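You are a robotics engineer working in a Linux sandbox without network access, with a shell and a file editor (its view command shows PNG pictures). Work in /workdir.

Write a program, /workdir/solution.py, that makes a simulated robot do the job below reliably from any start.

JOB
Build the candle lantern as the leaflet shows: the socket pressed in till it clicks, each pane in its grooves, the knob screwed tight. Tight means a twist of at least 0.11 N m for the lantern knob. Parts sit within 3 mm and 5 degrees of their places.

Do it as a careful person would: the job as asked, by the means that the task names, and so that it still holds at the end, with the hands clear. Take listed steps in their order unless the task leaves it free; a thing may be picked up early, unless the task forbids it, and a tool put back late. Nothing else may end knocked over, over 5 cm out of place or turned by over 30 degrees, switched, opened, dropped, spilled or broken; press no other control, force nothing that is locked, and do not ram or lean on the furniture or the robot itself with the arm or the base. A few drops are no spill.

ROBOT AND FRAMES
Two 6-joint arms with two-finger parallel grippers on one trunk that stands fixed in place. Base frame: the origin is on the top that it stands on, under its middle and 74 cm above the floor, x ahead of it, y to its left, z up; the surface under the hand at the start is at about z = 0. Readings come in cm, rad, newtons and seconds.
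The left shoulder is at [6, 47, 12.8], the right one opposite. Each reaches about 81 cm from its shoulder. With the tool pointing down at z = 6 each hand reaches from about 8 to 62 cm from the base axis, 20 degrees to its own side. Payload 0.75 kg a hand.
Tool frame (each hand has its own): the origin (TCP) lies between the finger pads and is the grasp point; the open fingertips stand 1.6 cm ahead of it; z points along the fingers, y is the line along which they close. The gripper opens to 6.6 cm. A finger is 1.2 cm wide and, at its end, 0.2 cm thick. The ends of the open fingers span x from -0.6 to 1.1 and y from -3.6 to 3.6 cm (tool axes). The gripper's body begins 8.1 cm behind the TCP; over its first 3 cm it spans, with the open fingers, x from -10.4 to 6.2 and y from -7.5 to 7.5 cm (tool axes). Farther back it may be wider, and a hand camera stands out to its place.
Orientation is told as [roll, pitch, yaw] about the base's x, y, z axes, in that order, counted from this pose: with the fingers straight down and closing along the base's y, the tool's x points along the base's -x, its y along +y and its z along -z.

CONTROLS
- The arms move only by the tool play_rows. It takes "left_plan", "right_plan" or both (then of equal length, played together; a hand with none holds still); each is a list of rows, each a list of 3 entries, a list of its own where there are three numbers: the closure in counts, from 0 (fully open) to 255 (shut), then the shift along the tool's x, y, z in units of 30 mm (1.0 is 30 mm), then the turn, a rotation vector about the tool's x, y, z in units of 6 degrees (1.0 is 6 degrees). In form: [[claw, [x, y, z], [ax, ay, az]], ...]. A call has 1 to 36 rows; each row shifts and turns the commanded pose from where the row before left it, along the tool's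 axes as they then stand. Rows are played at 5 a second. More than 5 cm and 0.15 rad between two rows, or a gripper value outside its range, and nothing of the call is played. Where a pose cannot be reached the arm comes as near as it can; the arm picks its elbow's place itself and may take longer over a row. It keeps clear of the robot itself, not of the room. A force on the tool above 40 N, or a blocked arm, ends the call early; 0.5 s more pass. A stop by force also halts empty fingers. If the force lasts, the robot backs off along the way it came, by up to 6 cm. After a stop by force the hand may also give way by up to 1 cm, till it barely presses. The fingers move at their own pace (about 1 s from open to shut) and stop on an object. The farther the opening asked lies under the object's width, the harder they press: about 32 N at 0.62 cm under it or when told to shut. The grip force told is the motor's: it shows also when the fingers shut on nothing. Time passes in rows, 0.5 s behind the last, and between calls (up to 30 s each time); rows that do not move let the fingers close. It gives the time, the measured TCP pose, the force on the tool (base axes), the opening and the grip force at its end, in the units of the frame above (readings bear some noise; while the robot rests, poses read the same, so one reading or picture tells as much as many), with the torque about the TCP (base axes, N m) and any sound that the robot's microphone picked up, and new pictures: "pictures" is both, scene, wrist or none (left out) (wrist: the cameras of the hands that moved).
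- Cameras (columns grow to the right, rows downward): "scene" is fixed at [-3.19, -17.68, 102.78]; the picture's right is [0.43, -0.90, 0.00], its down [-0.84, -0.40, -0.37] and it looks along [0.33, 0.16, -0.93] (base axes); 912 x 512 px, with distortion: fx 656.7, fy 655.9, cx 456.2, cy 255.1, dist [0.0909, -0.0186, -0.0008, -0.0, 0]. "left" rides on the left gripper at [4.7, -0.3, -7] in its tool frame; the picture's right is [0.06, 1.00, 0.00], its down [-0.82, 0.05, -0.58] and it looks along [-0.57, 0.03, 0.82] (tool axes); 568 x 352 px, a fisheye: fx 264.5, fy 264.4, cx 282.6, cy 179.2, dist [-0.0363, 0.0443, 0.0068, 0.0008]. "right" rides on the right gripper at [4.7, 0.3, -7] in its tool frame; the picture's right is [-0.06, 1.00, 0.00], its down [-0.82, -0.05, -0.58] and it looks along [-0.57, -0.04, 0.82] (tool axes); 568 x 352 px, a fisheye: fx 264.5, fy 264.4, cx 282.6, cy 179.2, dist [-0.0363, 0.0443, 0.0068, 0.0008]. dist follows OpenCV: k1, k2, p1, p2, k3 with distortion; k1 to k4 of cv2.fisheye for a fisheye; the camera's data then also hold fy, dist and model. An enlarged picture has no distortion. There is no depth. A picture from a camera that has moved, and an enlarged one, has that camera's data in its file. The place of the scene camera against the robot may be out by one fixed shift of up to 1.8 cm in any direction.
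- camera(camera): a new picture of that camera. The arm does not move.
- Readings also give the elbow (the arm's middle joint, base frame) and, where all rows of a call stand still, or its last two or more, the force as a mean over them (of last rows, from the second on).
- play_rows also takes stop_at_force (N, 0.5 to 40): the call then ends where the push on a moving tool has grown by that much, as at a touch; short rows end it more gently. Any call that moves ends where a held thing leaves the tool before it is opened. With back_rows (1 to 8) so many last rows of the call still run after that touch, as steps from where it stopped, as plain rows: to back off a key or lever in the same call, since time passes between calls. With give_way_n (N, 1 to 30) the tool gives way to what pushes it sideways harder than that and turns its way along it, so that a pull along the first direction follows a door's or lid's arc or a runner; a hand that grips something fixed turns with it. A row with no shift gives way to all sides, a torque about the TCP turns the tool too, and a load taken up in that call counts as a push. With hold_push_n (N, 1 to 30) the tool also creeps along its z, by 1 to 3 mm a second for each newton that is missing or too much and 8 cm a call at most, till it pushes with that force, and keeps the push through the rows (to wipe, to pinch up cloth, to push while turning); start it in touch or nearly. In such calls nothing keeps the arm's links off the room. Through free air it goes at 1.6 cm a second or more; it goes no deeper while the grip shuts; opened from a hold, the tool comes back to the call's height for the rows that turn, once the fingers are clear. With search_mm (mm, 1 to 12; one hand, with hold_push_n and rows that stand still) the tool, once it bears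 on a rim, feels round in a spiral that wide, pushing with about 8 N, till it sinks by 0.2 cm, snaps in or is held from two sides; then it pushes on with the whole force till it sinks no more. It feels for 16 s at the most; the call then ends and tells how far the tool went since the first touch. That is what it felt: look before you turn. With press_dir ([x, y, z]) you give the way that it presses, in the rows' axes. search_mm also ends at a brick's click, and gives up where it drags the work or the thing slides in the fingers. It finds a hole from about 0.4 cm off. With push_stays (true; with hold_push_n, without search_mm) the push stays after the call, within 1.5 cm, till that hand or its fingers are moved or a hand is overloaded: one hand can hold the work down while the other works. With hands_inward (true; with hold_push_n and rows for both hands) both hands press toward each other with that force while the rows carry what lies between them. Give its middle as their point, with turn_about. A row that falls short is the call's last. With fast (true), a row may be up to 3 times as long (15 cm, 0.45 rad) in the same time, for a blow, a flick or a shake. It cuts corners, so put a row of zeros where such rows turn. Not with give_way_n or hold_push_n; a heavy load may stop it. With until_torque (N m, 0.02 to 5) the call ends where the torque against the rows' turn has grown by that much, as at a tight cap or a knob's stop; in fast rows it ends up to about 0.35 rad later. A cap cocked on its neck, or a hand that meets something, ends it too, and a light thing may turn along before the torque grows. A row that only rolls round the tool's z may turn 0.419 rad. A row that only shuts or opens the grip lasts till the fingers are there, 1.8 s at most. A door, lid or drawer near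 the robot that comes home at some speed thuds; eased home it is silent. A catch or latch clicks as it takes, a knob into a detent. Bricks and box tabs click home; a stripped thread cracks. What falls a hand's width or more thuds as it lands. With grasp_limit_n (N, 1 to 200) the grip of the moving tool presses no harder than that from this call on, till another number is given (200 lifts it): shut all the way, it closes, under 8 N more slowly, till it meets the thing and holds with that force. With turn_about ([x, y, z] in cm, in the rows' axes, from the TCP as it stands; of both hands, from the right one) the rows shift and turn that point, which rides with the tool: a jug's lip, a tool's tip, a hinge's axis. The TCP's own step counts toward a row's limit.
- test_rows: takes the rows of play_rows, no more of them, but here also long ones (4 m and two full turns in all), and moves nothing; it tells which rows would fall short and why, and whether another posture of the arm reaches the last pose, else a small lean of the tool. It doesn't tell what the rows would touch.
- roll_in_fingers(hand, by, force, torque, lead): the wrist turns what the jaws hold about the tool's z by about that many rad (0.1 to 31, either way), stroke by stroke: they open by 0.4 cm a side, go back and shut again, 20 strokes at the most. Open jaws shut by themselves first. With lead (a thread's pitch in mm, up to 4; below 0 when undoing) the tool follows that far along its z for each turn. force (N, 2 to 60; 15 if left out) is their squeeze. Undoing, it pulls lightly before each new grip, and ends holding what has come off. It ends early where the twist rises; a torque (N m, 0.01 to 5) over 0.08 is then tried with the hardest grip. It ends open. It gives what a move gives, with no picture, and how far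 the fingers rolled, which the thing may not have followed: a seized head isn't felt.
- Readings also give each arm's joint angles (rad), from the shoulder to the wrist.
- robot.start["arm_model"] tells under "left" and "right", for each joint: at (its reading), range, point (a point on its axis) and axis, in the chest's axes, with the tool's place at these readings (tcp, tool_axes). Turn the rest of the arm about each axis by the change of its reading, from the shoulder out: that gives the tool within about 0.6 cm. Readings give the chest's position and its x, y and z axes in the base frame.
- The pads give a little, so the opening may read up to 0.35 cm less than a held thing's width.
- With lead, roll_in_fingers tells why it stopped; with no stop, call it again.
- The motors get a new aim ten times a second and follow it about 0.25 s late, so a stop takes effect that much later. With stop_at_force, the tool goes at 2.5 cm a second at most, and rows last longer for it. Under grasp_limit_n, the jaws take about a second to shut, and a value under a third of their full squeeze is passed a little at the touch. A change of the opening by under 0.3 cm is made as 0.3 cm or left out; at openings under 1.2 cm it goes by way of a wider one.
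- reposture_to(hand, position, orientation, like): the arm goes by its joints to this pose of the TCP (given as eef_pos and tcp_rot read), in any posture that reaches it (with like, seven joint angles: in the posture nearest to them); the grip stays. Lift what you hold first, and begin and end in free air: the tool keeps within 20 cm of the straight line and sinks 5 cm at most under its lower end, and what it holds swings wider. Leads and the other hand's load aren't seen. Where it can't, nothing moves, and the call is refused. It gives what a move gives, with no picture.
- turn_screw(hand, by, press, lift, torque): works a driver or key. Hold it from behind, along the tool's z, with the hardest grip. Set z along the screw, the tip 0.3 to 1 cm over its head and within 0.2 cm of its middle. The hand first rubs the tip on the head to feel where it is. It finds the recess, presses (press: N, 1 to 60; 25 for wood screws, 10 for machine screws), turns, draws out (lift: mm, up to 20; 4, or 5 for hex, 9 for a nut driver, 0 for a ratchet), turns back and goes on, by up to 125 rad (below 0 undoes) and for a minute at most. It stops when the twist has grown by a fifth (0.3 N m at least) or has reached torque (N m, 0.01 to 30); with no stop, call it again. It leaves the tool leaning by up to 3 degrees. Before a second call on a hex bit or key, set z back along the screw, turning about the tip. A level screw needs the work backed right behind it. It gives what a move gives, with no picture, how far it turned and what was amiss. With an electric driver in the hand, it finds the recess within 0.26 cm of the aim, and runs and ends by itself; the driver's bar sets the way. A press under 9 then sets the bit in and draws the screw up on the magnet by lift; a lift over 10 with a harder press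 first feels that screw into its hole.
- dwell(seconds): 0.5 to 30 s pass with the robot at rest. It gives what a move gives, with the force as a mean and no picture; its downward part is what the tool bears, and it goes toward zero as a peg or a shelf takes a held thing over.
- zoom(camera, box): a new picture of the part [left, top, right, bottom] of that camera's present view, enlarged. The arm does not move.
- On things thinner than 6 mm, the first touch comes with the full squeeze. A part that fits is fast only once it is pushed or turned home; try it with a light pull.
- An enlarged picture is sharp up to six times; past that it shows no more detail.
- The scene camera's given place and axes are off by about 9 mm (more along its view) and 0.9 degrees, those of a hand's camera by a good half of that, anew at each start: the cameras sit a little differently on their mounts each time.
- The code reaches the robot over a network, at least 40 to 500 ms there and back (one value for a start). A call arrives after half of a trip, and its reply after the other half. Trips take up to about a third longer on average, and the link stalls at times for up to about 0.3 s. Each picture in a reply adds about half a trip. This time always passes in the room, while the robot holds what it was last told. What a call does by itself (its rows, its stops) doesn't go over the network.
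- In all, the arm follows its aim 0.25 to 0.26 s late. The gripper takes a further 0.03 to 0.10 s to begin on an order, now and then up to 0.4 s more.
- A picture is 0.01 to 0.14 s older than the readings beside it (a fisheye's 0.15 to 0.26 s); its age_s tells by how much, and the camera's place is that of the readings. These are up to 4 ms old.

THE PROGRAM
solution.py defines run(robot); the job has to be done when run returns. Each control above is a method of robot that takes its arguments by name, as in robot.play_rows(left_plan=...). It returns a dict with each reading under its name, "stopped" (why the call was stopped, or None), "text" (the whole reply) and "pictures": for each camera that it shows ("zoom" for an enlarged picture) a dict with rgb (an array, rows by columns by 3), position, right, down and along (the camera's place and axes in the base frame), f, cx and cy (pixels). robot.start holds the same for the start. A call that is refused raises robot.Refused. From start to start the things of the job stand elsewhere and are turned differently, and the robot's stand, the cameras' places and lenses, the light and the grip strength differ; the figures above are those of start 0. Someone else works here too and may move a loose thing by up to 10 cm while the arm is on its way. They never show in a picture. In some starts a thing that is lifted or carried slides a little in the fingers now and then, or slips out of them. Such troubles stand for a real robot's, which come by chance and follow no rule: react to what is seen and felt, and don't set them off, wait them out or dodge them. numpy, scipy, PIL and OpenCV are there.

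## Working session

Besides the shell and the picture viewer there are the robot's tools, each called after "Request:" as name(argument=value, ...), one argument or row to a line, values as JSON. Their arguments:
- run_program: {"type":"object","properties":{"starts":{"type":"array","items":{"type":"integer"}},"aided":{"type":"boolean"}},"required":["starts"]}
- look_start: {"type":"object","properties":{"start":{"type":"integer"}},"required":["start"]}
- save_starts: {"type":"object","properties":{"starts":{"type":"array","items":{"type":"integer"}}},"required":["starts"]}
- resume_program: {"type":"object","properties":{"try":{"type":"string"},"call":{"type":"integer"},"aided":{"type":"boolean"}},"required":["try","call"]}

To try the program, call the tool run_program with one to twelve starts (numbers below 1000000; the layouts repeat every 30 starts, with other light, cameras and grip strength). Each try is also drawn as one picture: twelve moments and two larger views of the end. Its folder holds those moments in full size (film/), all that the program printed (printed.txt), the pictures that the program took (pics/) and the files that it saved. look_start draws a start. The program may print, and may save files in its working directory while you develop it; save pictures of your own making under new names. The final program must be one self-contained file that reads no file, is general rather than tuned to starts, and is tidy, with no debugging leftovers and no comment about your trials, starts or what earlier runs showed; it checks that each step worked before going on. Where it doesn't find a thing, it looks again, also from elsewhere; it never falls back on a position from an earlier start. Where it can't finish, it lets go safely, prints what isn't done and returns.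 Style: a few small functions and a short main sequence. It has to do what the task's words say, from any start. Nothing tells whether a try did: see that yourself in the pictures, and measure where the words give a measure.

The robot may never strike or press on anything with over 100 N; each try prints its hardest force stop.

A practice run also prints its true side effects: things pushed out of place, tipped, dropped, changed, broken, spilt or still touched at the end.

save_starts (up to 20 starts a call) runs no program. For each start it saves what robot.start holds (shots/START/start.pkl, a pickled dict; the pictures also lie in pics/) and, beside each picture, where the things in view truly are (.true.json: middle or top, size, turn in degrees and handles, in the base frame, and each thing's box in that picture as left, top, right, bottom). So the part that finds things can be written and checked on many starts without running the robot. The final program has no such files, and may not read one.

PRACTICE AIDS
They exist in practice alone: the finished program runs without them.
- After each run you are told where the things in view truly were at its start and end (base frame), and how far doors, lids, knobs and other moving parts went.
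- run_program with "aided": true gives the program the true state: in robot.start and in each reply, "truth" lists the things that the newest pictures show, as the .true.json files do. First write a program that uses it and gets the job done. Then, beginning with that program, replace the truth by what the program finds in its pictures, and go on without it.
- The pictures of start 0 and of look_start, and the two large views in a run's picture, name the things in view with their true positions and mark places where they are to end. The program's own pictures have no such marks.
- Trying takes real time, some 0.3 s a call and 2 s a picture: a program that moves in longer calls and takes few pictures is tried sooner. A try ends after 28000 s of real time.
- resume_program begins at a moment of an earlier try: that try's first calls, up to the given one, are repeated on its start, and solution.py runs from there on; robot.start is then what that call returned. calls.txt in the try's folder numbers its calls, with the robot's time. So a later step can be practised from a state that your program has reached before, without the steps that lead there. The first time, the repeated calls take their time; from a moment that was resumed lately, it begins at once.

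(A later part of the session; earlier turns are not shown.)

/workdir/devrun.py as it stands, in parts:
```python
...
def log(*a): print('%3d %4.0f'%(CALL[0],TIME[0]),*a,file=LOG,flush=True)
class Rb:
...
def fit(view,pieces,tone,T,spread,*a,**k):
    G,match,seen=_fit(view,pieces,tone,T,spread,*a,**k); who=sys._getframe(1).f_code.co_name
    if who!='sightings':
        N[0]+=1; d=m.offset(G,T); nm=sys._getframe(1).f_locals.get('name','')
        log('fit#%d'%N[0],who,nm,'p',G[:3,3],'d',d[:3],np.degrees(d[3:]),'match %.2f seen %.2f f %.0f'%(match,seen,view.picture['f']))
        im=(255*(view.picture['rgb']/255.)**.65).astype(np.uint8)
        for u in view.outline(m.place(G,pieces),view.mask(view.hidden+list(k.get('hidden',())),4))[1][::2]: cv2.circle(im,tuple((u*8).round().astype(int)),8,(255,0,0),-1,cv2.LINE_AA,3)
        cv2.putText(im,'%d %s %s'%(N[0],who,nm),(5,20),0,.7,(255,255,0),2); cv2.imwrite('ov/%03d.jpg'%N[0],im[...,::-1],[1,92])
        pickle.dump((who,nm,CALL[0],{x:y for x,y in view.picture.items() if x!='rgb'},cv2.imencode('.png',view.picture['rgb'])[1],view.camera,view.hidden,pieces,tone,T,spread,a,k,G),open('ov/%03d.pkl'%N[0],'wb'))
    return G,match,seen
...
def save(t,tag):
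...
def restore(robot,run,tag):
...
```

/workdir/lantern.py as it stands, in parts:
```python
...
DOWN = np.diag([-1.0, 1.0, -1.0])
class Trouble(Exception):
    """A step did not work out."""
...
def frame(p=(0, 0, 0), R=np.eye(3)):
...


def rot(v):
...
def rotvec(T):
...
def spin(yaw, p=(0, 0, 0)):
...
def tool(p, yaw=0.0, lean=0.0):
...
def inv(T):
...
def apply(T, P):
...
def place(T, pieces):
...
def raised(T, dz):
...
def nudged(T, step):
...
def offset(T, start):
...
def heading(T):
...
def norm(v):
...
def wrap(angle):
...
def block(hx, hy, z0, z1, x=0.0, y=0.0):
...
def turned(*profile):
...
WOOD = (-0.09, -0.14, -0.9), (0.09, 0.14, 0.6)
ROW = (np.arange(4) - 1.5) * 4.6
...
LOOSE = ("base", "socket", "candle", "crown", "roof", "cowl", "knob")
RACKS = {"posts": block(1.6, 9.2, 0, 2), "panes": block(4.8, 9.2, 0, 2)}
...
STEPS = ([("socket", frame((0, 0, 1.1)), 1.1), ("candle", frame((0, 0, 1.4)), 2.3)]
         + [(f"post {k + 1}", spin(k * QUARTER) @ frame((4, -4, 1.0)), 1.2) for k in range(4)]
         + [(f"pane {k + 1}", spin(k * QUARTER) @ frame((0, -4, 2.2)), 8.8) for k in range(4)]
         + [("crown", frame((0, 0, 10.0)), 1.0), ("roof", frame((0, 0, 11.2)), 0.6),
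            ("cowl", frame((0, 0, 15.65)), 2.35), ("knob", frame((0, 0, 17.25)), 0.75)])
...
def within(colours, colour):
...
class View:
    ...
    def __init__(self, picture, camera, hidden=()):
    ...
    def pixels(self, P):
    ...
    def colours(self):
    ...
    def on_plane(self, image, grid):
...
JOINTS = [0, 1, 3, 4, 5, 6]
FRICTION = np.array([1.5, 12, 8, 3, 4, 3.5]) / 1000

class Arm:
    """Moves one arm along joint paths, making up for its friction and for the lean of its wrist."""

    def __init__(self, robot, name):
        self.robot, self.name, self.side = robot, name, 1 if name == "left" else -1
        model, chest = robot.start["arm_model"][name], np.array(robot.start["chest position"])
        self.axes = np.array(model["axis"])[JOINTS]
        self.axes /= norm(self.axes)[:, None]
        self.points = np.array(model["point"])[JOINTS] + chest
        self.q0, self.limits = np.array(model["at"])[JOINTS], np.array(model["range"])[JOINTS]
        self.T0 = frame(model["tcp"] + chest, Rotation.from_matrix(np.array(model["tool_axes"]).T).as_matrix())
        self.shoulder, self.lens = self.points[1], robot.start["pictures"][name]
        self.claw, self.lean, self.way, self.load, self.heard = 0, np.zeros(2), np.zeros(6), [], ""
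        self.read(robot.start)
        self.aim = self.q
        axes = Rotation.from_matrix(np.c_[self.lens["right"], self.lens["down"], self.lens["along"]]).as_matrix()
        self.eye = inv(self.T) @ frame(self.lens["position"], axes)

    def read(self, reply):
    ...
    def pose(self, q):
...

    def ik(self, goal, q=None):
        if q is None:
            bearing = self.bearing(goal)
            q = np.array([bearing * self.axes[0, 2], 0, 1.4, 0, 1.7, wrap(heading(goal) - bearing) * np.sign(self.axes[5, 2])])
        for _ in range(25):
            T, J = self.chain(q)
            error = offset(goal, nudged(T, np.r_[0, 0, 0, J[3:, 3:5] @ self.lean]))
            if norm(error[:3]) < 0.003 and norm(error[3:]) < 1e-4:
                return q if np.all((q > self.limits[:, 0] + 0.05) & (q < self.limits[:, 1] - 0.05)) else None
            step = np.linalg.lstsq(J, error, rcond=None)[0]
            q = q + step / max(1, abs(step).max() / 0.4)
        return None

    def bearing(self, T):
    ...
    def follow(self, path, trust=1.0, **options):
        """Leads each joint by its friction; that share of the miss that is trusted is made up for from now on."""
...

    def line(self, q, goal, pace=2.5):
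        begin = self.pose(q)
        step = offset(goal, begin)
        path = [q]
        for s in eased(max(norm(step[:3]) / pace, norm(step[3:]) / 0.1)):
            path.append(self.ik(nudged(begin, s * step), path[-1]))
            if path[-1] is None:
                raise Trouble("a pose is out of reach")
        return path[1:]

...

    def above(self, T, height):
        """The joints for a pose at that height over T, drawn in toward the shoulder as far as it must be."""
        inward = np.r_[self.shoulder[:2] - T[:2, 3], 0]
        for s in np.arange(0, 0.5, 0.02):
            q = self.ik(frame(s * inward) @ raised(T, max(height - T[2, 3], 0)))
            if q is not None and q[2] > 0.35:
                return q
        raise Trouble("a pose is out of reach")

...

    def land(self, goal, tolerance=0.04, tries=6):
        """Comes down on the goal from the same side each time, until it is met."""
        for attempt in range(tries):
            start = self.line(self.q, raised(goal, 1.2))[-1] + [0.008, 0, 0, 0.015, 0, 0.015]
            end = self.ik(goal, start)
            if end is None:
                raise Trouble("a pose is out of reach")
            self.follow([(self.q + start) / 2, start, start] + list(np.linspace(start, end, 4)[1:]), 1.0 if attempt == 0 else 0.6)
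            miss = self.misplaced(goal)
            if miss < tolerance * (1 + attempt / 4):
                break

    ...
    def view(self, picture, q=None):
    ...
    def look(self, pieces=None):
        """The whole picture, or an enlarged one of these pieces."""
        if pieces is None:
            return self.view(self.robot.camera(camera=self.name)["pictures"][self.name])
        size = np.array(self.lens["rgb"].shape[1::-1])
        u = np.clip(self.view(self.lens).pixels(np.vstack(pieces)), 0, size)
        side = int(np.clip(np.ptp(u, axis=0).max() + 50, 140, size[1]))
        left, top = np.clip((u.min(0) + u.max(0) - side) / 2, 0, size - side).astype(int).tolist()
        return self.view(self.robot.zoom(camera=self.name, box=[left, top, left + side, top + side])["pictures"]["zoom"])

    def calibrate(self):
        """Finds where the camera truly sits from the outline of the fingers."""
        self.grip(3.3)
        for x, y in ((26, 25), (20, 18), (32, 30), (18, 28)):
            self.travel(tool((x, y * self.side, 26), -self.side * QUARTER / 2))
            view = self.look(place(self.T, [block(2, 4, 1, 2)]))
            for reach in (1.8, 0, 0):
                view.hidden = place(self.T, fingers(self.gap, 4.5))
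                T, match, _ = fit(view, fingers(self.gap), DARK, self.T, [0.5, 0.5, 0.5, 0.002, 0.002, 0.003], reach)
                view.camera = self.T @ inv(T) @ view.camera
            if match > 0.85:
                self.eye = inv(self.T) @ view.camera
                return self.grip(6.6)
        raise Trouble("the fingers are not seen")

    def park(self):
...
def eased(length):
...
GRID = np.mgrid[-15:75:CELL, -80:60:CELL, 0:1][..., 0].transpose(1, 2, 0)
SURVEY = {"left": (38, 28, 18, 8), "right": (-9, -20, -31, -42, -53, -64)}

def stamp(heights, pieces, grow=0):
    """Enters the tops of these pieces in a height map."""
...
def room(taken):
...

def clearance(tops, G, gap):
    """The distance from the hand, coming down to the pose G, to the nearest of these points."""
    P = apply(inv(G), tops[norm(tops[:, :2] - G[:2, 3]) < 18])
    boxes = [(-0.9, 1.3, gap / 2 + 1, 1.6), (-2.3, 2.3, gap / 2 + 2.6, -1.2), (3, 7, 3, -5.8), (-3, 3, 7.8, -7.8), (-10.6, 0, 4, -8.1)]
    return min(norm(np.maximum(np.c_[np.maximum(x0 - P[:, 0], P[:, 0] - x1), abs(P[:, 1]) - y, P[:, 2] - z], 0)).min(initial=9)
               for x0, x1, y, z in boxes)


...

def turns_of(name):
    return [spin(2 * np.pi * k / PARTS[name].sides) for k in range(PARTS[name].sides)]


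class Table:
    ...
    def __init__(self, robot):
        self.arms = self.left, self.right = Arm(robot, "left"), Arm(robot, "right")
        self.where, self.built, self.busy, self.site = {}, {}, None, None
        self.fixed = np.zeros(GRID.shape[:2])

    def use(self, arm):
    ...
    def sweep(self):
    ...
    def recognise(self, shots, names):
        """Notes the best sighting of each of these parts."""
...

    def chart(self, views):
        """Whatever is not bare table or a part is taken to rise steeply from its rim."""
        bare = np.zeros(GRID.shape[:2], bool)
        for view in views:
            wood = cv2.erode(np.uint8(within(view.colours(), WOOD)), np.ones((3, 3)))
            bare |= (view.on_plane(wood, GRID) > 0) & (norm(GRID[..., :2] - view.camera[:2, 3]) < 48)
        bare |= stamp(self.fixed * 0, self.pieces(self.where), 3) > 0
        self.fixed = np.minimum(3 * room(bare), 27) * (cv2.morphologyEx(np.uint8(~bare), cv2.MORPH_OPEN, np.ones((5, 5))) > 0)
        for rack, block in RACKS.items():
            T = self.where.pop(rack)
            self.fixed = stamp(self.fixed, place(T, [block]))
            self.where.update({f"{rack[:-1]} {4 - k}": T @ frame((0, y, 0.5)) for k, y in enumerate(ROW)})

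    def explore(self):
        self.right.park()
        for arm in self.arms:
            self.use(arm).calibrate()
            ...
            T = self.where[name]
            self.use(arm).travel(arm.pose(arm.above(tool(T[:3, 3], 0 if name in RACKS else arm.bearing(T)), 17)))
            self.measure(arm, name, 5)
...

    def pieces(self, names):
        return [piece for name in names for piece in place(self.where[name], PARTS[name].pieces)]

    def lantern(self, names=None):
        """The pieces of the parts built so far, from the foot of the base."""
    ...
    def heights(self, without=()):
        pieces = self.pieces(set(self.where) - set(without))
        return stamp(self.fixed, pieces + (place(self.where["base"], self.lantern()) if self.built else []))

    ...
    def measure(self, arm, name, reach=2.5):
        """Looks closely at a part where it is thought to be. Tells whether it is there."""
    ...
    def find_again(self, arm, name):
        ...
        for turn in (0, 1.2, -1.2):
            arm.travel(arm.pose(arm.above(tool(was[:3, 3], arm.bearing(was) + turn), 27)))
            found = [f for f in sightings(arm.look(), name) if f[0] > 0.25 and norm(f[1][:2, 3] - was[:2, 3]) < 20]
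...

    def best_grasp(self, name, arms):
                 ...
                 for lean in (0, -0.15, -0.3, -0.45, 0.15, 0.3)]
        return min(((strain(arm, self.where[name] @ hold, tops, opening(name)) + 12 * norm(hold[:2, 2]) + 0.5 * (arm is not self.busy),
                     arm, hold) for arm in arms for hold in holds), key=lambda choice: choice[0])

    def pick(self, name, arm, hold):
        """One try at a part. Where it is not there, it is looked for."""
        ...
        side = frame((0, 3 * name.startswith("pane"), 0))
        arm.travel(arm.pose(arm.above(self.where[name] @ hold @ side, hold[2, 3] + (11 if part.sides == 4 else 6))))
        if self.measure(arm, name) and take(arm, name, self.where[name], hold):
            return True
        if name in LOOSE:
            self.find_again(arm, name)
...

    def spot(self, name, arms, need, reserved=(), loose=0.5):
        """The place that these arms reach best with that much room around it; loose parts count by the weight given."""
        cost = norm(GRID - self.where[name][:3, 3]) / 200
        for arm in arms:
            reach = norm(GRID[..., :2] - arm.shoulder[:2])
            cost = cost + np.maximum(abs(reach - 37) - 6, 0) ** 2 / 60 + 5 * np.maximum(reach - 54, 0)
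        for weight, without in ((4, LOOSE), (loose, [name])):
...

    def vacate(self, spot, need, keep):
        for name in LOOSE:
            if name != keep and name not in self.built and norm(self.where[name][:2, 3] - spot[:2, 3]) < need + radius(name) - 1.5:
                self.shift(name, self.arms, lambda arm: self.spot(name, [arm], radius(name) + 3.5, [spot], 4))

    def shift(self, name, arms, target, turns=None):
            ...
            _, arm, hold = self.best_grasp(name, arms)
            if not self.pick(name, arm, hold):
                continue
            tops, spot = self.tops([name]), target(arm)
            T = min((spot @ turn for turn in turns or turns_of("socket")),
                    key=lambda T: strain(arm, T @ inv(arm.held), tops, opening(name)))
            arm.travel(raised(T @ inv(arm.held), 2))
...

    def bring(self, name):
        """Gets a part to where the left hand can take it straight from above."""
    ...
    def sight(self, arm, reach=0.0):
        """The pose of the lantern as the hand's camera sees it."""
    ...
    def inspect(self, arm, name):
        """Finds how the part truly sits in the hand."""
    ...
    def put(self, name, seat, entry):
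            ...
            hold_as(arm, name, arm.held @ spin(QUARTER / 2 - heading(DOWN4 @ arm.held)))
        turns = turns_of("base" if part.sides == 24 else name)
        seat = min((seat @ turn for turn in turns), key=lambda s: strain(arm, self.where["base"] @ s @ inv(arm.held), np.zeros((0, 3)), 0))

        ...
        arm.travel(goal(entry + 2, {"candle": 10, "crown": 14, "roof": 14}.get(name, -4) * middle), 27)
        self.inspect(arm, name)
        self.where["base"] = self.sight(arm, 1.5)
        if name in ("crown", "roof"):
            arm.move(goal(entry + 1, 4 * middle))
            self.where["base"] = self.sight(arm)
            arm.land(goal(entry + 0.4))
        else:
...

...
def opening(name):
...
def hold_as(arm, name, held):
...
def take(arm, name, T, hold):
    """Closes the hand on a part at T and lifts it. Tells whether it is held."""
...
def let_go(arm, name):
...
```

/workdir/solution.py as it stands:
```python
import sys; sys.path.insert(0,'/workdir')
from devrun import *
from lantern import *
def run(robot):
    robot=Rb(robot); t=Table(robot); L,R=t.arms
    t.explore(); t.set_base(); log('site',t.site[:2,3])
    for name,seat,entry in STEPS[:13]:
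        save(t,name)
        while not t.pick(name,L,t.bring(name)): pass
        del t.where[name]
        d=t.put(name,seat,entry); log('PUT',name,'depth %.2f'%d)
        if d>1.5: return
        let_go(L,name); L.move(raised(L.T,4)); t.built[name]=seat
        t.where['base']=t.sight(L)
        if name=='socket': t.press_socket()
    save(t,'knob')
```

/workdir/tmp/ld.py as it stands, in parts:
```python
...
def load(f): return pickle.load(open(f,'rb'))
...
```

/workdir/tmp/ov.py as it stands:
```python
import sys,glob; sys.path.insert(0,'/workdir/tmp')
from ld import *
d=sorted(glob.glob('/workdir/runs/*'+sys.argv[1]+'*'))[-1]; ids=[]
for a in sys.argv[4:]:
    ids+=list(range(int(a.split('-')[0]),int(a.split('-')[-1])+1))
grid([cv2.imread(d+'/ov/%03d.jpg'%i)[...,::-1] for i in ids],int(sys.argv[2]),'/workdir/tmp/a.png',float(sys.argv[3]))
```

```bash
cd /workdir && grep -E 'PUT|SOUND|site|STOP|SAVED' runs/022_start34/log.txt | cut -c1-140 | tr '\n' ';'; echo; awk '/SAVED crown/{f=1} f' runs/022_start34/log.txt | cut -c1-150; N=$(ls runs/022_start34/ov/*.jpg | wc -l); python tmp/ov.py 022 5 0.55 $((N-4))-$N
```

```text
 73  190 site [ 7.5 15. ]; 73  190 SAVED socket call 73;100  243 PUT socket depth 0.12;106  253 SOUND heard: snap;107  255 SAVED candle call 107;150  356 PUT candle depth -0.35;153  360 SAVED post 1 call 153;177  402 PUT post 1 depth -0.08;180  406 SAVED post 2 call 180;206  450 PUT post 2 depth -0.09;209  453 SAVED post 3 call 209;232  498 PUT post 3 depth -0.17;235  502 SAVED post 4 call 235;264  560 PUT post 4 depth -0.13;267  563 SAVED pane 1 call 267;303  630 PUT pane 1 depth -0.02;306  633 SAVED pane 2 call 306;337  693 PUT pane 2 depth -0.01;340  696 SAVED pane 3 call 340;364  743 PUT pane 3 depth -0.20;367  747 SAVED pane 4 call 367;402  812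 PUT pane 4 depth -0.01;405  816 SAVED crown call 405;433  889 STOPPED play_rows stopped in row 4 (left hand): the held thing left the tool; the commanded pose is now the measured one;442  905 PUT crown depth -0.24;
405  816 SAVED crown call 405
410  834 fit#86 measure crown p [  0.25 -27.09  -0.05] d [ 0.45  1.57 -0.05] [ 1.01  0.56 -0.13] match 0.87 seen 0.87 f 521
410  834  lean right [2.89 0.32]
412  838  land right n 1 miss 0.086 dz -0.05
413  839  push right miss [-0.01 -0.13  0.02] F [-0.5, -0.4, 2.9]
414  840  grip right 2.86 28.3 [  4.03 -29.41   1.83]
417  851  push right miss [ 0.04 -0.09  0.1 ] F [-1.4, -2.6, 13.0]
424  872 fit#87 measure crown p [12.59 -6.71 -0.1 ] d [-0.46 -0.13 -0.1 ] [-0.53 -0.36 -3.42] match 0.86 seen 0.86 f 447
424  872  lean left [0.5  0.61]
426  876  land left n 1 miss 0.062 dz 0.41
427  878  push left miss [ 0.2  -0.05 -0.01] F [0.4, -0.4, 2.6]
428  879  grip left 2.86 28.9 [15.2  -3.34  1.8 ]
431  886 fit#88 inspect crown p [ 0.03  0.01 -0.06] d [ 0.03  0.01 -0.06] [0.05 0.2  0.02] match 0.05 seen 0.63 f 132
432  886 fit#89 sight  p [ 7.87 15.14  0.08] d [0.35 0.19 0.12] [ 0.52 -0.14  0.06] match 0.63 seen 0.75 f 204
432  886  lean left [0.62 0.09]
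433  889 STOPPED play_rows stopped in row 4 (left hand): the held thing left the tool; the commanded pose is now the measured one
434  889 fit#90 sight  p [ 7.66 14.95 -0.11] d [-0.16 -0.03 -0.11] [-0.09  0.15 -0.13] match 0.81 seen 0.45 f 334
434  889  lean left [0.46 0.18]
440  902  land left n 6 miss 0.115 dz -0.01
441  903  push left miss [-0.03  0.05 -0.03] F [0.3, 0.2, 1.4]
442  905  push left miss [0.02 0.   0.16] F [0.3, 0.0, 3.7]
442  905 PUT crown depth -0.24
445  908 fit#91 sight  p [ 7.61 15.12 -0.08] d [-0.09  0.15  0.02] [ 0.14 -0.08 -1.05] match 0.10 seen 0.80 f 298
```

View /workdir/tmp/a.png

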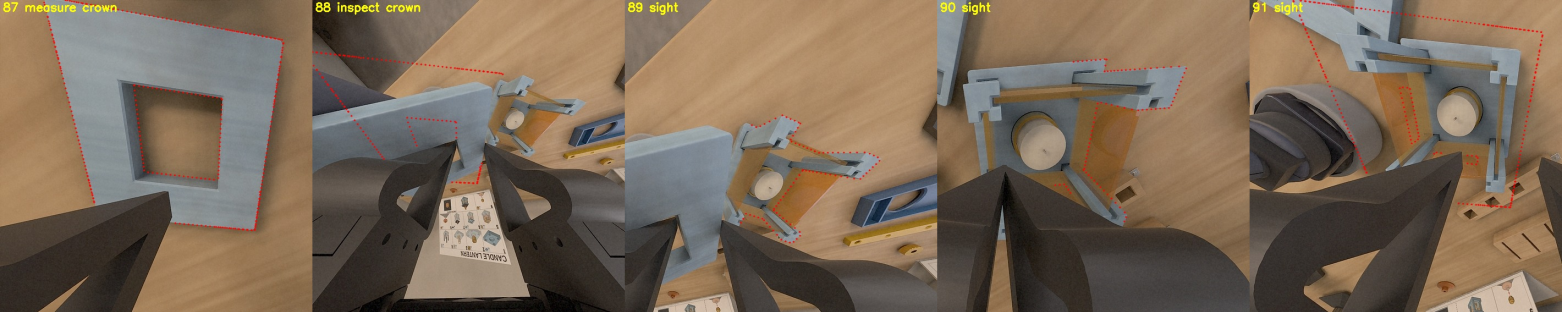

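```bash
cd /workdir && ls runs/022_start34/film; python - <<'E'
import pickle,sys; sys.path.insert(0,'/workdir')
from lantern import *
np.set_printoptions(precision=2,suppress=True)
for n in (89,90):
    r=pickle.load(open('runs/022_start34/ov/%03d.pkl'%n,'rb')); print(r[5][:3,3],[h.mean(0) for h in r[6]],[h.mean(0) for h in r[12]['hidden']])
E
python tmp/mont.py tmp/a.png 2 0.8 $(ls runs/022_start34/film/* | tail -4)
```

```text
00_0s.png
01_28s.png
02_68s.png
03_108s.png
04_167s.png
05_210s.png
06_293s.png
07_368s.png
08_512s.png
09_635s.png
10_825s.png
11_909s.png
[ 0.7   8.5  23.61] [array([ 6.05,  8.79, 18.94]), array([ 3.43,  4.2 , 19.19])] [array([ 6.  ,  0.87, 16.64]), array([-1.18,  4.95, 16.24]), array([ 0.36, -0.67, 16.64]), array([ 4.46,  6.5 , 16.24])]
[ 1.84 15.69 20.41] [array([ 5.68, 13.5 , 15.59]), array([ 4.27, 12.29, 15.56])] [array([ 4.27,  7.45, 12.6 ]), array([-1.12, 13.72, 12.81]), array([-1.56,  7.89, 12.64]), array([ 4.71, 13.27, 12.77])]
```

View /workdir/tmp/a.png

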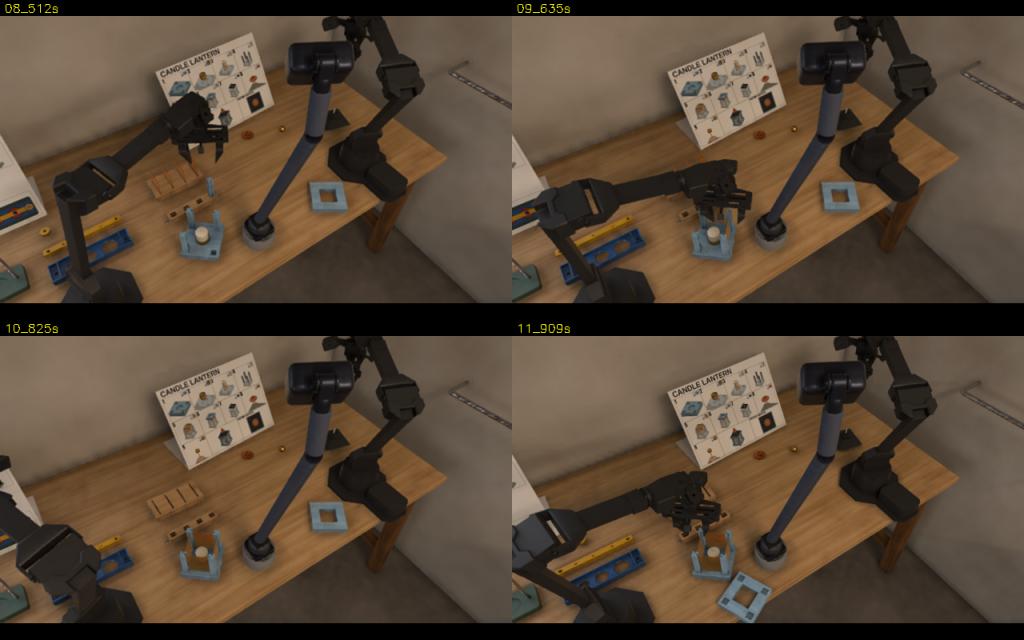

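```bash
cd /workdir
python - <<'E'
s=open('lantern.py').read()
old=s[s.index('    def above(self'):s.index('    def land(self')]
new='''    def roll(self, T):
        return wrap(heading(T) - self.bearing(T))

    def stretch(self, T):
        return norm(apply(T, WRIST) - self.shoulder)

    def drawn_in(self, T, limit=58.0):
        """The pose, shifted along the arm as far as it takes to reach it."""
        *out, up = apply(T, WRIST) - self.shoulder
        reach = np.clip(norm(out), 19, np.sqrt(limit ** 2 - up ** 2))
        return frame(np.r_[np.multiply(out, reach / norm(out) - 1), 0]) @ T

    def route(self, goal, height):
        """Poses that lead up, across and round the mast, and down to the goal."""
        limit = max(58, self.stretch(self.T), self.stretch(goal))
        up, down = ([T] + [self.drawn_in(raised(T, s * rise), limit) for s in eased(rise / 2.5) if rise > 0]
                    for T in (self.T, goal) for rise in [height - T[2, 3]])
        a, b = (np.r_[T[:3, 3], self.roll(T), rotvec(spin(-heading(T)) @ T @ frame(R=DOWN))] for T in (up[-1], down[-1]))
        across = []
        for s in eased(max(norm(b[:3] - a[:3]) / 3, norm(b[3:] - a[3:]) / 0.1)):
            p, turn = (a + s * (b - a))[:3], (a + np.clip(1.4 * s - 0.2, 0, 1) * (b - a))[3:]
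            p[:2] *= 1 + max(18 / norm(p[:2]) - 1, 0) * min(1, 5 * s, 5 * (1 - s))
            across.append(self.drawn_in(spin(self.bearing(frame(p)) + turn[0], p) @ frame(R=rot(turn[1:]) @ DOWN), limit))
        return up[1:], across, down[-2::-1]

    def travel(self, goal):
        """Goes by the lowest route that keeps clear of all things, also of one that has been moved unseen."""
        tops, lowest = self.obstacles(), 9.5 + max([1.6] + [piece[:, 2].max() for piece in self.load])
        options = []
        for height in np.arange(lowest, 33, 2.5):
            up, across, down = self.route(goal, height)
            options.append((sum(max(2.5 - self.clearance(tops, T), 0) ** 2 for T in across) + height / 50, up + across + down))
            if options[-1][0] < 1:
                break
        self.follow(self.joints(min(options, key=lambda option: option[0])[1]))

    def clearance(self, tops, G, gap=None):
        """The distance from the hand and its load, coming down to the pose G, to the nearest of these points."""
        half = (self.gap if gap is None else gap) / 2
        P = apply(inv(G), tops[norm(tops[:, :2] - G[:2, 3]) < 16])
        boxes = [block(1.1, half + 1, 0, 1.6, 0.2), block(2.3, half + 2.6, -2, -1.2), block(2, 3, -6, -5.8, 5),
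                 block(3, 7.8, -8, -7.8), block(5.3, 4, -9, -8.1, -5.3)] + self.load
        return min(norm(np.maximum(np.maximum(box.min(0) - (0, 0, 99) - P, P - box.max(0)), 0)).min(initial=9) for box in boxes)

    def strain(self, G, tops, gap=None):
        """What speaks against working at the pose G: a stretched arm, a wound-up wrist, things in the way."""
        stretch, roll = self.stretch(raised(G, 4)), abs(self.roll(G))
        if stretch > 59.6 or roll > 2.8:
            return 1000 + stretch
        return max(stretch - 55, 0) ** 2 / 2 + stretch / 50 + roll ** 2 / 4 + 8 * max(2 - self.clearance(tops, G, gap), 0) ** 2

'''
s=s.replace(old,new)
old=s[s.index('    def line(self'):s.index('    def roll(self')]
new='''    def joints(self, poses):
        path = [self.q]
        for T in poses:
            path.append(self.ik(T, path[-1]))
            if path[-1] is None:
                raise Trouble("a pose is out of reach")
        return path[1:]

    def move(self, goal, pace=2.5, **options):
        step = offset(goal, self.T)
        self.follow(self.joints(nudged(self.T, s * step) for s in eased(max(norm(step[:3]) / pace, norm(step[3:]) / 0.1))), **options)

'''
s=s.replace(old,new)
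s=s.replace('''            start = self.line(self.q, raised(goal, 1.2))[-1] + [0.008, 0, 0, 0.015, 0, 0.015]
            end = self.ik(goal, start)
            if end is None:
                raise Trouble("a pose is out of reach")
''','''            start, end = self.joints([raised(goal, 1.2), goal]) + np.array([[0.008, 0, 0, 0.015, 0, 0.015], [0] * 6])
''')
old=s[s.index('    def ik(self'):s.index('        for _ in range(25):')]
s=s.replace(old,'    def ik(self, goal, q):\n')
s=s.replace('''    def __init__(self, robot, name):
        self.robot, self.name, self.side = robot, name, 1 if name == "left" else -1''','''    def __init__(self, robot, name, obstacles):
        self.robot, self.name, self.side, self.obstacles = robot, name, 1 if name == "left" else -1, obstacles''')
s=s.replace('FRICTION = np','WRIST = (0, 0, -20)\nFRICTION = np')
s=s.replace(s[s.index('def clearance(tops'):s.index('def turns_of')],'')
s=s.replace('''Arm(robot, "left"), Arm(robot, "right")''','''Arm(robot, "left", self.tops), Arm(robot, "right", self.tops)''')
s=s.replace("self.fixed = np.zeros(GRID.shape[:2])\n","self.fixed = stamp(np.full(GRID.shape[:2], 0.0), [MAST])\n")
s=s.replace("SURVEY = {","MAST = turned((2.8, 0), (2.8, 80))\nSURVEY = {")
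s=s.replace("self.fixed = np.minimum(3 * room(bare), 27) * (cv2.morphologyEx(np.uint8(~bare), cv2.MORPH_OPEN, np.ones((5, 5))) > 0)",
"self.fixed = np.maximum(self.fixed, np.minimum(3 * room(bare), 27) * cv2.morphologyEx(np.uint8(~bare), cv2.MORPH_OPEN, np.ones((5, 5))))")
s=s.replace("arm.pose(arm.above(tool(T[:3, 3], 0 if name in RACKS else arm.bearing(T)), 17))","arm.drawn_in(tool(T[:3, 3] + (0, 0, 17), 0 if name in RACKS else arm.bearing(T)))")
s=s.replace("arm.pose(arm.above(tool(was[:3, 3], arm.bearing(was) + turn), 27))","arm.drawn_in(tool(was[:3, 3] + (0, 0, 27), arm.bearing(was) + turn))")
s=s.replace("arm.pose(arm.above(self.where[name] @ hold @ side, hold[2, 3] + (11 if part.sides == 4 else 6)))","arm.drawn_in(raised(self.where[name] @ hold @ side, 11 if part.sides == 4 else 6), 59)")
s=s.replace("strain(arm, self.where[name] @ hold, tops, opening(name))","arm.strain(self.where[name] @ hold, tops, opening(name))")
s=s.replace("strain(arm, T @ inv(arm.held), tops, opening(name))","arm.strain(T @ inv(arm.held), tops, opening(name))")
s=s.replace('''        if self.measure(arm, name) and take(arm, name, self.where[name], hold):
            return True''','''        if self.measure(arm, name) and take(arm, name, self.where[name], hold):
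            self.was = self.where.pop(name)
            return True''')
s=s.replace('''            tops, spot = self.tops([name]), target(arm)
''','''            tops = self.tops()
''').replace('''            if not self.pick(name, arm, hold):
                continue''','''            spot = target(arm)
            if not self.pick(name, arm, hold):
                continue''')
s=s.replace("if name != keep and name not in self.built and norm","if name != keep and name not in self.built and name in self.where and norm")
s=s.replace("np.maximum(abs(reach - 37) - 6, 0) ** 2 / 60 + 5 * np.maximum(reach - 54, 0)","np.maximum(abs(reach - 36) - 7, 0) ** 2 / 60 + 5 * np.maximum(reach - 54, 0)")
s=s.replace("cost = norm(GRID - self.where[name][:3, 3]) / 200","cost = norm(GRID - self.where[name][:3, 3]) / 200 + np.maximum(need + 10 - norm(GRID), 0) / 2")
old=s[s.index('        turns = turns_of("base" if part.sides == 24'):s.index('        self.inspect(arm, name)')]
new='''        tops, aside = self.tops(["base"]), {"candle": 9, "crown": 5, "roof": 5}.get(name, -4)

        def goal(height, aside=0.0, turn=np.eye(4)):
            G = raised(self.where["base"] @ seat @ turn @ inv(arm.held), height)
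            return G @ frame((0, aside * np.sign((inv(G) @ self.where["base"])[1, 3]), 0))
        seat = seat @ min(turns_of("base" if part.sides == 24 else name),
                          key=lambda turn: arm.strain(goal(0, 0, turn), tops) + arm.strain(goal(entry + 2, aside, turn), tops))
        arm.travel(goal(entry + 2, aside))
'''
s=s.replace(old,new).replace('''            arm.move(goal(entry + 1, 4 * middle))
            self.where["base"] = self.sight(arm)
''','''            arm.move(goal(entry + 1, 3.5))
            self.where["base"] = self.sight(arm)
''')
s=s.replace('''        pieces = self.pieces(set(self.where) - set(without))
        return stamp(self.fixed, pieces + (place(self.where["base"], self.lantern()) if self.built else []))''','''        pieces = self.pieces(set(self.where) - set(without))
        return stamp(self.fixed, pieces + (place(self.where["base"], self.lantern()) if self.built and "base" not in without else []))''')
old=s[s.index('        size = np.array(self.lens'):s.index('    def calibrate')]
new='''        u, size = self.view(self.lens).pixels(np.vstack(pieces)), self.lens["rgb"].shape[1::-1]
        middle, half = (u.min(0) + u.max(0)) / 2, np.maximum(np.ptp(u, axis=0) / 2 + 25, 70)
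        corner = np.clip(middle - half, 0, np.subtract(size, 140))
        box = np.r_[corner, np.clip(middle + half, corner + 140, size)].astype(int).tolist()
        return self.view(self.robot.zoom(camera=self.name, box=box)["pictures"]["zoom"])

'''
s=s.replace(old,new)
open('lantern.py','w').write(s)
d=open('devrun.py').read()
d=d.replace("'match %.2f seen %.2f f %.0f'%(match,seen,view.picture['f'])","'match %.2f seen %.2f f %.0f'%(match,seen,view.picture['f']),view.log.shape[:2]")
open('devrun.py','w').write(d)
E
sed -i "/del t.where/d" solution.py; grep -n "above(\|\.line(" lantern.py
```

```text
(no output)
```

```bash
cd /workdir && python - <<'E'
s=open('lantern.py').read()
old=s[s.index('    def chart(self'):s.index('    def pieces(self')]
new='''    def chart(self, shots):
        """Notes all parts. Whatever else is not bare table is taken to rise steeply from its rim."""
        bare = np.zeros(GRID.shape[:2], bool)
        for view in self.recognise(shots, LOOSE + tuple(RACKS)):
            wood = cv2.erode(np.uint8(within(view.colours(), WOOD)), np.ones((3, 3)))
            bare |= (view.on_plane(wood, GRID) > 0) & (norm(GRID[..., :2] - view.camera[:2, 3]) < 48)
        bare |= stamp(self.fixed * 0, self.pieces(self.where), 3) > 0
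        heights = np.minimum(3 * room(bare), 27) * cv2.morphologyEx(np.uint8(~bare), cv2.MORPH_OPEN, np.ones((5, 5)))
        self.fixed = stamp(heights, [MAST] + [apply(self.where[rack], RACKS[rack]) for rack in RACKS])

    def explore(self):
        self.right.park()
        for arm in self.arms:
            self.use(arm).calibrate()
        shots = self.sweep()
        self.chart(shots)
        for arm, name in ((self.right, "roof"), (self.left, "posts")):
            T = self.where[name]
            self.use(arm).travel(arm.drawn_in(tool(T[:3, 3] + (0, 0, 17), 0 if name in RACKS else arm.bearing(T))))
            self.measure(arm, name, 5)
        self.chart(shots)
        for rack in RACKS:
            T = self.where.pop(rack)
            self.where.update({f"{rack[:-1]} {4 - k}": T @ frame((0, y, 0.5)) for k, y in enumerate(ROW)})

'''
s=s.replace(old,new)
open('lantern.py','w').write(s)
E
cat > solution.py <<'E'
import sys; sys.path.insert(0,'/workdir')
from devrun import *
from lantern import *
def run(robot):
    robot=Rb(robot); t=restore(robot,'022','crown'); L,R=t.arms
    L.obstacles=R.obstacles=t.tops; t.fixed=stamp(t.fixed,[MAST])
    for name,seat,entry in STEPS[10:13]:
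        save(t,name)
        while not t.pick(name,L,t.bring(name)): pass
        d=t.put(name,seat,entry); log('PUT',name,'depth %.2f'%d)
        if d>1.5: return
        let_go(L,name); L.move(raised(L.T,4)); t.built[name]=seat
        t.where['base']=t.sight(L)
    save(t,'knob')
E
```

```text
(no output)
```

Request:
resume_program(
  try="022_start34",
  call=405,
)

```text
start 34: the program crashed; ended at 816 s after 0 calls; force stops 0; side effects: none; picture: runs/023_start34/film.png
truly, at the start (base frame, cm): lantern base middle [22.2, -14.4, 1.1], turned 99.0 degrees; votive candle middle [34.4, -3.2, 2.9], turned 43.0 degrees; grooved post middle [20.5, 18.9, 5.5], turned 90.0 degrees; amber pane middle [33.5, 18.8, 4.4], turned 0.0 degrees; grooved post middle [20.5, 14.3, 5.5], turned 90.0 degrees; amber pane middle [33.5, 14.4, 4.4], turned 0.0 degrees; grooved post middle [20.5, 9.7, 5.5], turned 90.0 degrees; amber pane middle [33.5, 9.8, 4.4], turned 0.0 degrees; grooved post middle [20.5, 5.1, 5.5], turned 90.0 degrees; amber pane middle [33.5, 5.0, 4.4], turned 0.0 degrees; crown frame middle [-0.7, -27.3, 0.9], turned 57.0 degrees; lantern roof middle [27.7, -54.4, 3.4], turned -14.0 degrees; copper cowl middle [39.5, -21.3, 0.8], turned -54.0 degrees; candle socket middle [41.7, 8.0, 1.3], turned -90.0 degrees; lantern knob middle [34.2, -34.0, 1.2], turned 46.0 degrees; lantern leaflet middle [56.2, -18.9, 13.3], turned -85.0 degrees
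truly, at the end (base frame, cm): lantern base middle [7.6, 15.2, 1.1], turned 50.0 degrees; votive candle middle [7.6, 15.3, 4.3], turned -10.0 degrees; grooved post middle [8.1, 9.6, 6.0], turned 50.0 degrees; amber pane middle [5.1, 12.1, 6.1], turned -40.0 degrees; grooved post middle [13.3, 15.7, 6.0], turned 140.0 degrees; amber pane middle [10.7, 12.6, 6.1], turned -130.0 degrees; grooved post middle [7.1, 20.8, 6.0], turned -129.0 degrees; amber pane middle [10.2, 18.3, 6.1], turned -40.0 degrees; grooved post middle [2.0, 14.7, 6.0], turned -40.0 degrees; amber pane middle [4.6, 17.7, 6.1], turned -130.0 degrees; crown frame middle [-0.7, -27.3, 0.9], turned 57.0 degrees; lantern roof middle [27.7, -54.4, 3.4], turned -14.0 degrees; copper cowl middle [39.5, -21.3, 0.8], turned -54.0 degrees; candle socket middle [7.6, 15.2, 2.3], turned 3.0 degrees; lantern knob middle [34.2, -34.0, 1.2], turned 46.0 degrees; pouring pan middle [21.5, 44.0, 1.1], turned -90.0 degrees
Traceback (most recent call last):
  File "solution.py", line 9, in run
    while not t.pick(name,L,t.bring(name)): pass
                            ~~~~~~~^^^^^^
  File "/workdir/lantern.py", line 694, in bring
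    self.shift(name, self.arms, lambda arm: dock)
    ~~~~~~~~~~^^^^^^^^^^^^^^^^^^^^^^^^^^^^^^^^^^^
  File "/workdir/lantern.py", line 668, in shift
    if not self.pick(name, arm, hold):
           ~~~~~~~~~^^^^^^^^^^^^^^^^^
  File "/workdir/lantern.py", line 634, in pick
    self.use(arm).grip(6.6)
    ~~~~~~~~^^^^^
  File "/workdir/lantern.py", line 534, in use
    self.busy.park()
    ~~~~~~~~~~~~~~^^
  File "/workdir/lantern.py", line 491, in park
    self.travel(tool((26, 55 * self.side, 30), -self.side * QUARTER / 2))
    ~~~~~~~~~~~^^^^^^^^^^^^^^^^^^^^^^^^^^^^^^^^^^^^^^^^^^^^^^^^^^^^^^^^^^
  File "/workdir/lantern.py", line 421, in travel
    up, across, down = self.route(goal, height)
                       ~~~~~~~~~~^^^^^^^^^^^^^^
  File "/workdir/lantern.py", line 406, in route
    up, down = ([T] + [self.drawn_in(raised(T, s * rise), limit) for s in eased(rise / 2.5) if rise > 0]
    ^^^^^^^^
  File "/workdir/lantern.py", line 406, in <genexpr>
    up, down = ([T] + [self.drawn_in(raised(T, s * rise), limit) for s in eased(rise / 2.5) if rise > 0]
                                                                          ~~~~~^^^^^^^^^^^^
  File "/workdir/lantern.py", line 495, in eased
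    s = np.linspace(0, 1, int(length) + 3)[1:]
        ~~~~~~~~~~~^^^^^^^^^^^^^^^^^^^^^^^
ValueError: Number of samples, -4, must be non-negative.
```

```bash
cd /workdir && sed -i 's|for s in eased(rise / 2.5) if rise > 0\]|for s in eased(abs(rise) / 2.5) if rise > 0]|' lantern.py && cat > tmp/mock.py <<'E'
"""offline check of routes: perfect arm"""
import sys,pickle,time; sys.path.insert(0,'/workdir')
from lantern import *
import lantern as m
np.set_printoptions(precision=1,suppress=True,linewidth=200)
t=pickle.load(open('/workdir/runs/022_start34/state_crown.pkl','rb')); L,R=t.arms
L.obstacles=R.obstacles=t.tops; t.fixed=stamp(t.fixed,[MAST])
def follow(s,path,*a,**k):
    P=np.array([s.pose(q)[:3,3] for q in path]); tops=t.tops()
    print(s.name,len(path),'to',P[-1],'zmax %.1f'%P[:,2].max(),'mast %.1f'%norm(P[:,:2]).min(),'clear %.1f'%min(s.clearance(tops,s.pose(q)) for q in path),'maxstep %.2f'%abs(np.diff([s.q]+path,axis=0)).max()); s.q=path[-1]
Arm.follow=follow
t0=time.time()
L.park(); R.travel(tool((3,-29,13),1)); R.travel(tool((14,-7,4),2.5)); R.park(); L.travel(tool((15,-3,3),-2.5)); hold_as(L,'crown',inv(tool((0,4.135,2))))
L.travel(tool((6,10,15),.8)); L.travel(tool((50,20,4),.8)); L.travel(tool((8,22,4),-2.8)); print(time.time()-t0)
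E
python tmp/mock.py
```

```text
left 26 to [26. 55. 30.] zmax 31.1 mast 18.0 clear 1.4 maxstep 0.25
right 21 to [  2.9 -28.2  13. ] zmax 28.8 mast 28.4 clear 8.9 maxstep 0.23
right 24 to [14. -7.  4.] zmax 12.9 mast 15.7 clear 1.9 maxstep 0.17
right 23 to [ 26. -55.  30.] zmax 30.0 mast 15.7 clear 1.9 maxstep 0.17
left 31 to [15. -3.  3.] zmax 29.8 mast 14.8 clear 1.2 maxstep 0.17
left 51 to [ 6. 10. 15.] zmax 24.0 mast 11.7 clear 0.6 maxstep 0.17
left 26 to [50. 20.  4.] zmax 16.5 mast 11.7 clear 1.5 maxstep 0.11
left 42 to [ 8. 22.  4.] zmax 16.5 mast 23.4 clear 0.0 maxstep 0.17
1.5581779479980469
```

```bash
cd /workdir && sed -i 's|return up\[1:\], across, down\[-2::-1\]|return up[1:], across[:-1], down[::-1]|' lantern.py && python tmp/mock.py | head -3
```

```text
left 26 to [26. 55. 30.] zmax 31.1 mast 18.0 clear 1.4 maxstep 0.25
right 21 to [  3. -29.  13.] zmax 28.8 mast 28.4 clear 8.2 maxstep 0.23
right 24 to [14. -7.  4.] zmax 12.9 mast 15.7 clear 1.9 maxstep 0.17
```

Request:
resume_program(
  try="022_start34",
  call=405,
)

```text
start 34: the program crashed; ended at 962 s after 68 calls; force stops 0; side effects: lantern roof is still touched; picture: runs/024_start34/film.png
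truly, at the start (base frame, cm): lantern base middle [22.2, -14.4, 1.1], turned 99.0 degrees; votive candle middle [34.4, -3.2, 2.9], turned 43.0 degrees; grooved post middle [20.5, 18.9, 5.5], turned 90.0 degrees; amber pane middle [33.5, 18.8, 4.4], turned 0.0 degrees; grooved post middle [20.5, 14.3, 5.5], turned 90.0 degrees; amber pane middle [33.5, 14.4, 4.4], turned 0.0 degrees; grooved post middle [20.5, 9.7, 5.5], turned 90.0 degrees; amber pane middle [33.5, 9.8, 4.4], turned 0.0 degrees; grooved post middle [20.5, 5.1, 5.5], turned 90.0 degrees; amber pane middle [33.5, 5.0, 4.4], turned 0.0 degrees; crown frame middle [-0.7, -27.3, 0.9], turned 57.0 degrees; lantern roof middle [27.7, -54.4, 3.4], turned -14.0 degrees; copper cowl middle [39.5, -21.3, 0.8], turned -54.0 degrees; candle socket middle [41.7, 8.0, 1.3], turned -90.0 degrees; lantern knob middle [34.2, -34.0, 1.2], turned 46.0 degrees; lantern leaflet middle [56.2, -18.9, 13.3], turned -85.0 degrees
truly, at the end (base frame, cm): lantern base middle [7.6, 15.2, 1.1], turned 50.0 degrees; votive candle middle [7.7, 15.3, 4.3], turned -10.0 degrees; grooved post middle [8.1, 9.5, 6.0], turned 50.0 degrees; amber pane middle [5.1, 12.1, 6.1], turned -40.0 degrees; grooved post middle [13.3, 15.7, 6.0], turned 140.0 degrees; amber pane middle [10.7, 12.6, 6.1], turned -130.0 degrees; grooved post middle [7.1, 20.8, 6.0], turned -130.0 degrees; amber pane middle [10.2, 18.2, 6.1], turned -40.0 degrees; grooved post middle [2.0, 14.7, 6.0], turned -40.0 degrees; amber pane middle [4.6, 17.7, 6.1], turned -130.0 degrees; crown frame middle [7.6, 15.1, 11.1], turned 50.0 degrees; lantern roof middle [7.8, 15.4, 17.7], turned 141.0 degrees; copper cowl middle [39.5, -21.3, 0.8], turned -54.0 degrees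; candle socket middle [7.6, 15.2, 2.3], turned 3.0 degrees; lantern knob middle [34.2, -34.0, 1.2], turned 46.0 degrees; pouring pan middle [21.5, 44.0, 1.1], turned -90.0 degrees
Traceback (most recent call last):
  File "solution.py", line 10, in run
    d=t.put(name,seat,entry); log('PUT',name,'depth %.2f'%d)
  File "/workdir/lantern.py", line 739, in put
    self.where["base"] = self.sight(arm, 1.5)
                         ~~~~~~~~~~^^^^^^^^^^
  File "/workdir/lantern.py", line 714, in sight
    raise Trouble("the lantern is not seen")
lantern.Trouble: the lantern is not seen
```

```bash
cd /workdir && cat runs/024_start34/log.txt | cut -c1-150; N=$(ls runs/024_start34/ov/*.jpg | wc -l); python tmp/ov.py 024 4 0.55 3-6 $((N-1))-$N
```

```text
  0    0 SAVED crown call 0
  4  830 fit#1 measure crown p [  0.28 -27.16  -0.08] d [ 0.48  1.49 -0.08] [ 0.49  0.38 -0.14] match 0.87 seen 0.92 f 515 (568, 568)
  4  830  lean right [ 2.94 -0.24]
  7  835  land right n 2 miss 0.080 dz -0.08
  8  837  push right miss [-0.07  0.01  0.08] F [-0.6, 0.8, 2.0]
  9  838  grip right 2.86 29.1 [  3.96 -29.21   1.96]
 12  845  push right miss [-0.12 -0.    0.14] F [-0.4, -1.0, 11.0]
 18  862 fit#2 measure crown p [12.9  -6.64 -0.11] d [-0.47 -0.13 -0.11] [-0.53 -0.33 -3.5 ] match 0.85 seen 0.91 f 458 (568, 568)
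 18  862  lean left [0.46 0.61]
 21  868  land left n 2 miss 0.111 dz -0.04
 22  870  push left miss [-0.08 -0.    0.1 ] F [0.3, 0.1, 1.7]
 23  871  push left miss [-0.05  0.04 -0.05] F [-1.2, -0.4, 0.6]
 24  872  grip left 2.86 29.2 [15.29 -3.16  1.7 ]
 27  878 fit#3 inspect crown p [-0.09 -0.02 -0.02] d [-0.09 -0.02 -0.02] [ 0.08 -0.12 -0.02] match 0.81 seen 0.65 f 192 (568, 568)
 28  878 fit#4 sight  p [ 7.67 15.1  -0.  ] d [0.15 0.15 0.03] [0.27 0.13 0.32] match 0.75 seen 0.34 f 378 (568, 568)
 28  878  lean left [0.34 0.33]
 30  880 fit#5 sight  p [ 7.72 15.09 -0.1 ] d [ 0.02  0.06 -0.09] [-0.   -0.02  0.16] match 0.79 seen 0.21 f 342 (568, 568)
 30  880  lean left [0.36 0.34]
 35  890  land left n 5 miss 0.066 dz 0.08
 36  892  push left miss [-0.03  0.04  0.02] F [0.4, -0.9, 0.0]
 37  893  push left miss [ 0.01 -0.18  0.62] F [-0.4, 1.8, 16.7]
 37  893 PUT crown depth 0.24
 40  897 fit#6 sight  p [ 7.69 15.05  0.13] d [-0.02 -0.03  0.23] [-0.08 -0.19 -0.32] match 0.84 seen 0.82 f 319 (568, 568)
 40  897  lean left [0.54 0.45]
 40  897 SAVED roof call 40
 44  912 fit#7 measure roof p [ 27.48 -54.82   0.09] d [ 0.57 -0.29  0.09] [0.01 0.04 0.21] match 1.00 seen 1.00 f 541 (568, 568)
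 44  912  lean right [ 2.94 -0.29]
 48  919  land right n 3 miss 0.114 dz -0.08
 49  920  push right miss [0.   0.01 0.05] F [0.0, -0.7, 2.3]
 50  922  grip right 3.06 29.0 [ 27.62 -55.07   4.71]
 53  932  push right miss [-0.12  0.06  0.23] F [-0.4, -1.6, 12.9]
 59  949 fit#8 measure roof p [12.79 -6.74 -0.02] d [-0.61 -0.29 -0.02] [ 0.03  0.25 -3.3 ] match 0.99 seen 1.00 f 490 (568, 568)
 59  949  lean left [0.29 0.38]
 61  952  land left n 1 miss 0.057 dz -0.25
 62  953  push left miss [-0.03 -0.07  0.48] F [0.5, -1.1, 1.8]
 63  955  push left miss [ 0.02 -0.1   0.5 ] F [0.6, -0.9, 1.6]
 64  956  grip left 3.06 29.0 [12.78 -7.06  4.64]
 67  961 fit#9 inspect roof p [ 0.04  0.   -0.02] d [ 0.04  0.   -0.02] [-0.    0.05 -0.16] match 0.95 seen 0.81 f 288 (568, 568)
 68  961 fit#10 sight  p [ 8.   15.57  0.1 ] d [ 0.36  0.49 -0.03] [ 0.24 -0.21 -0.14] match 0.00 seen 0.00 f 332 (568, 568)
```

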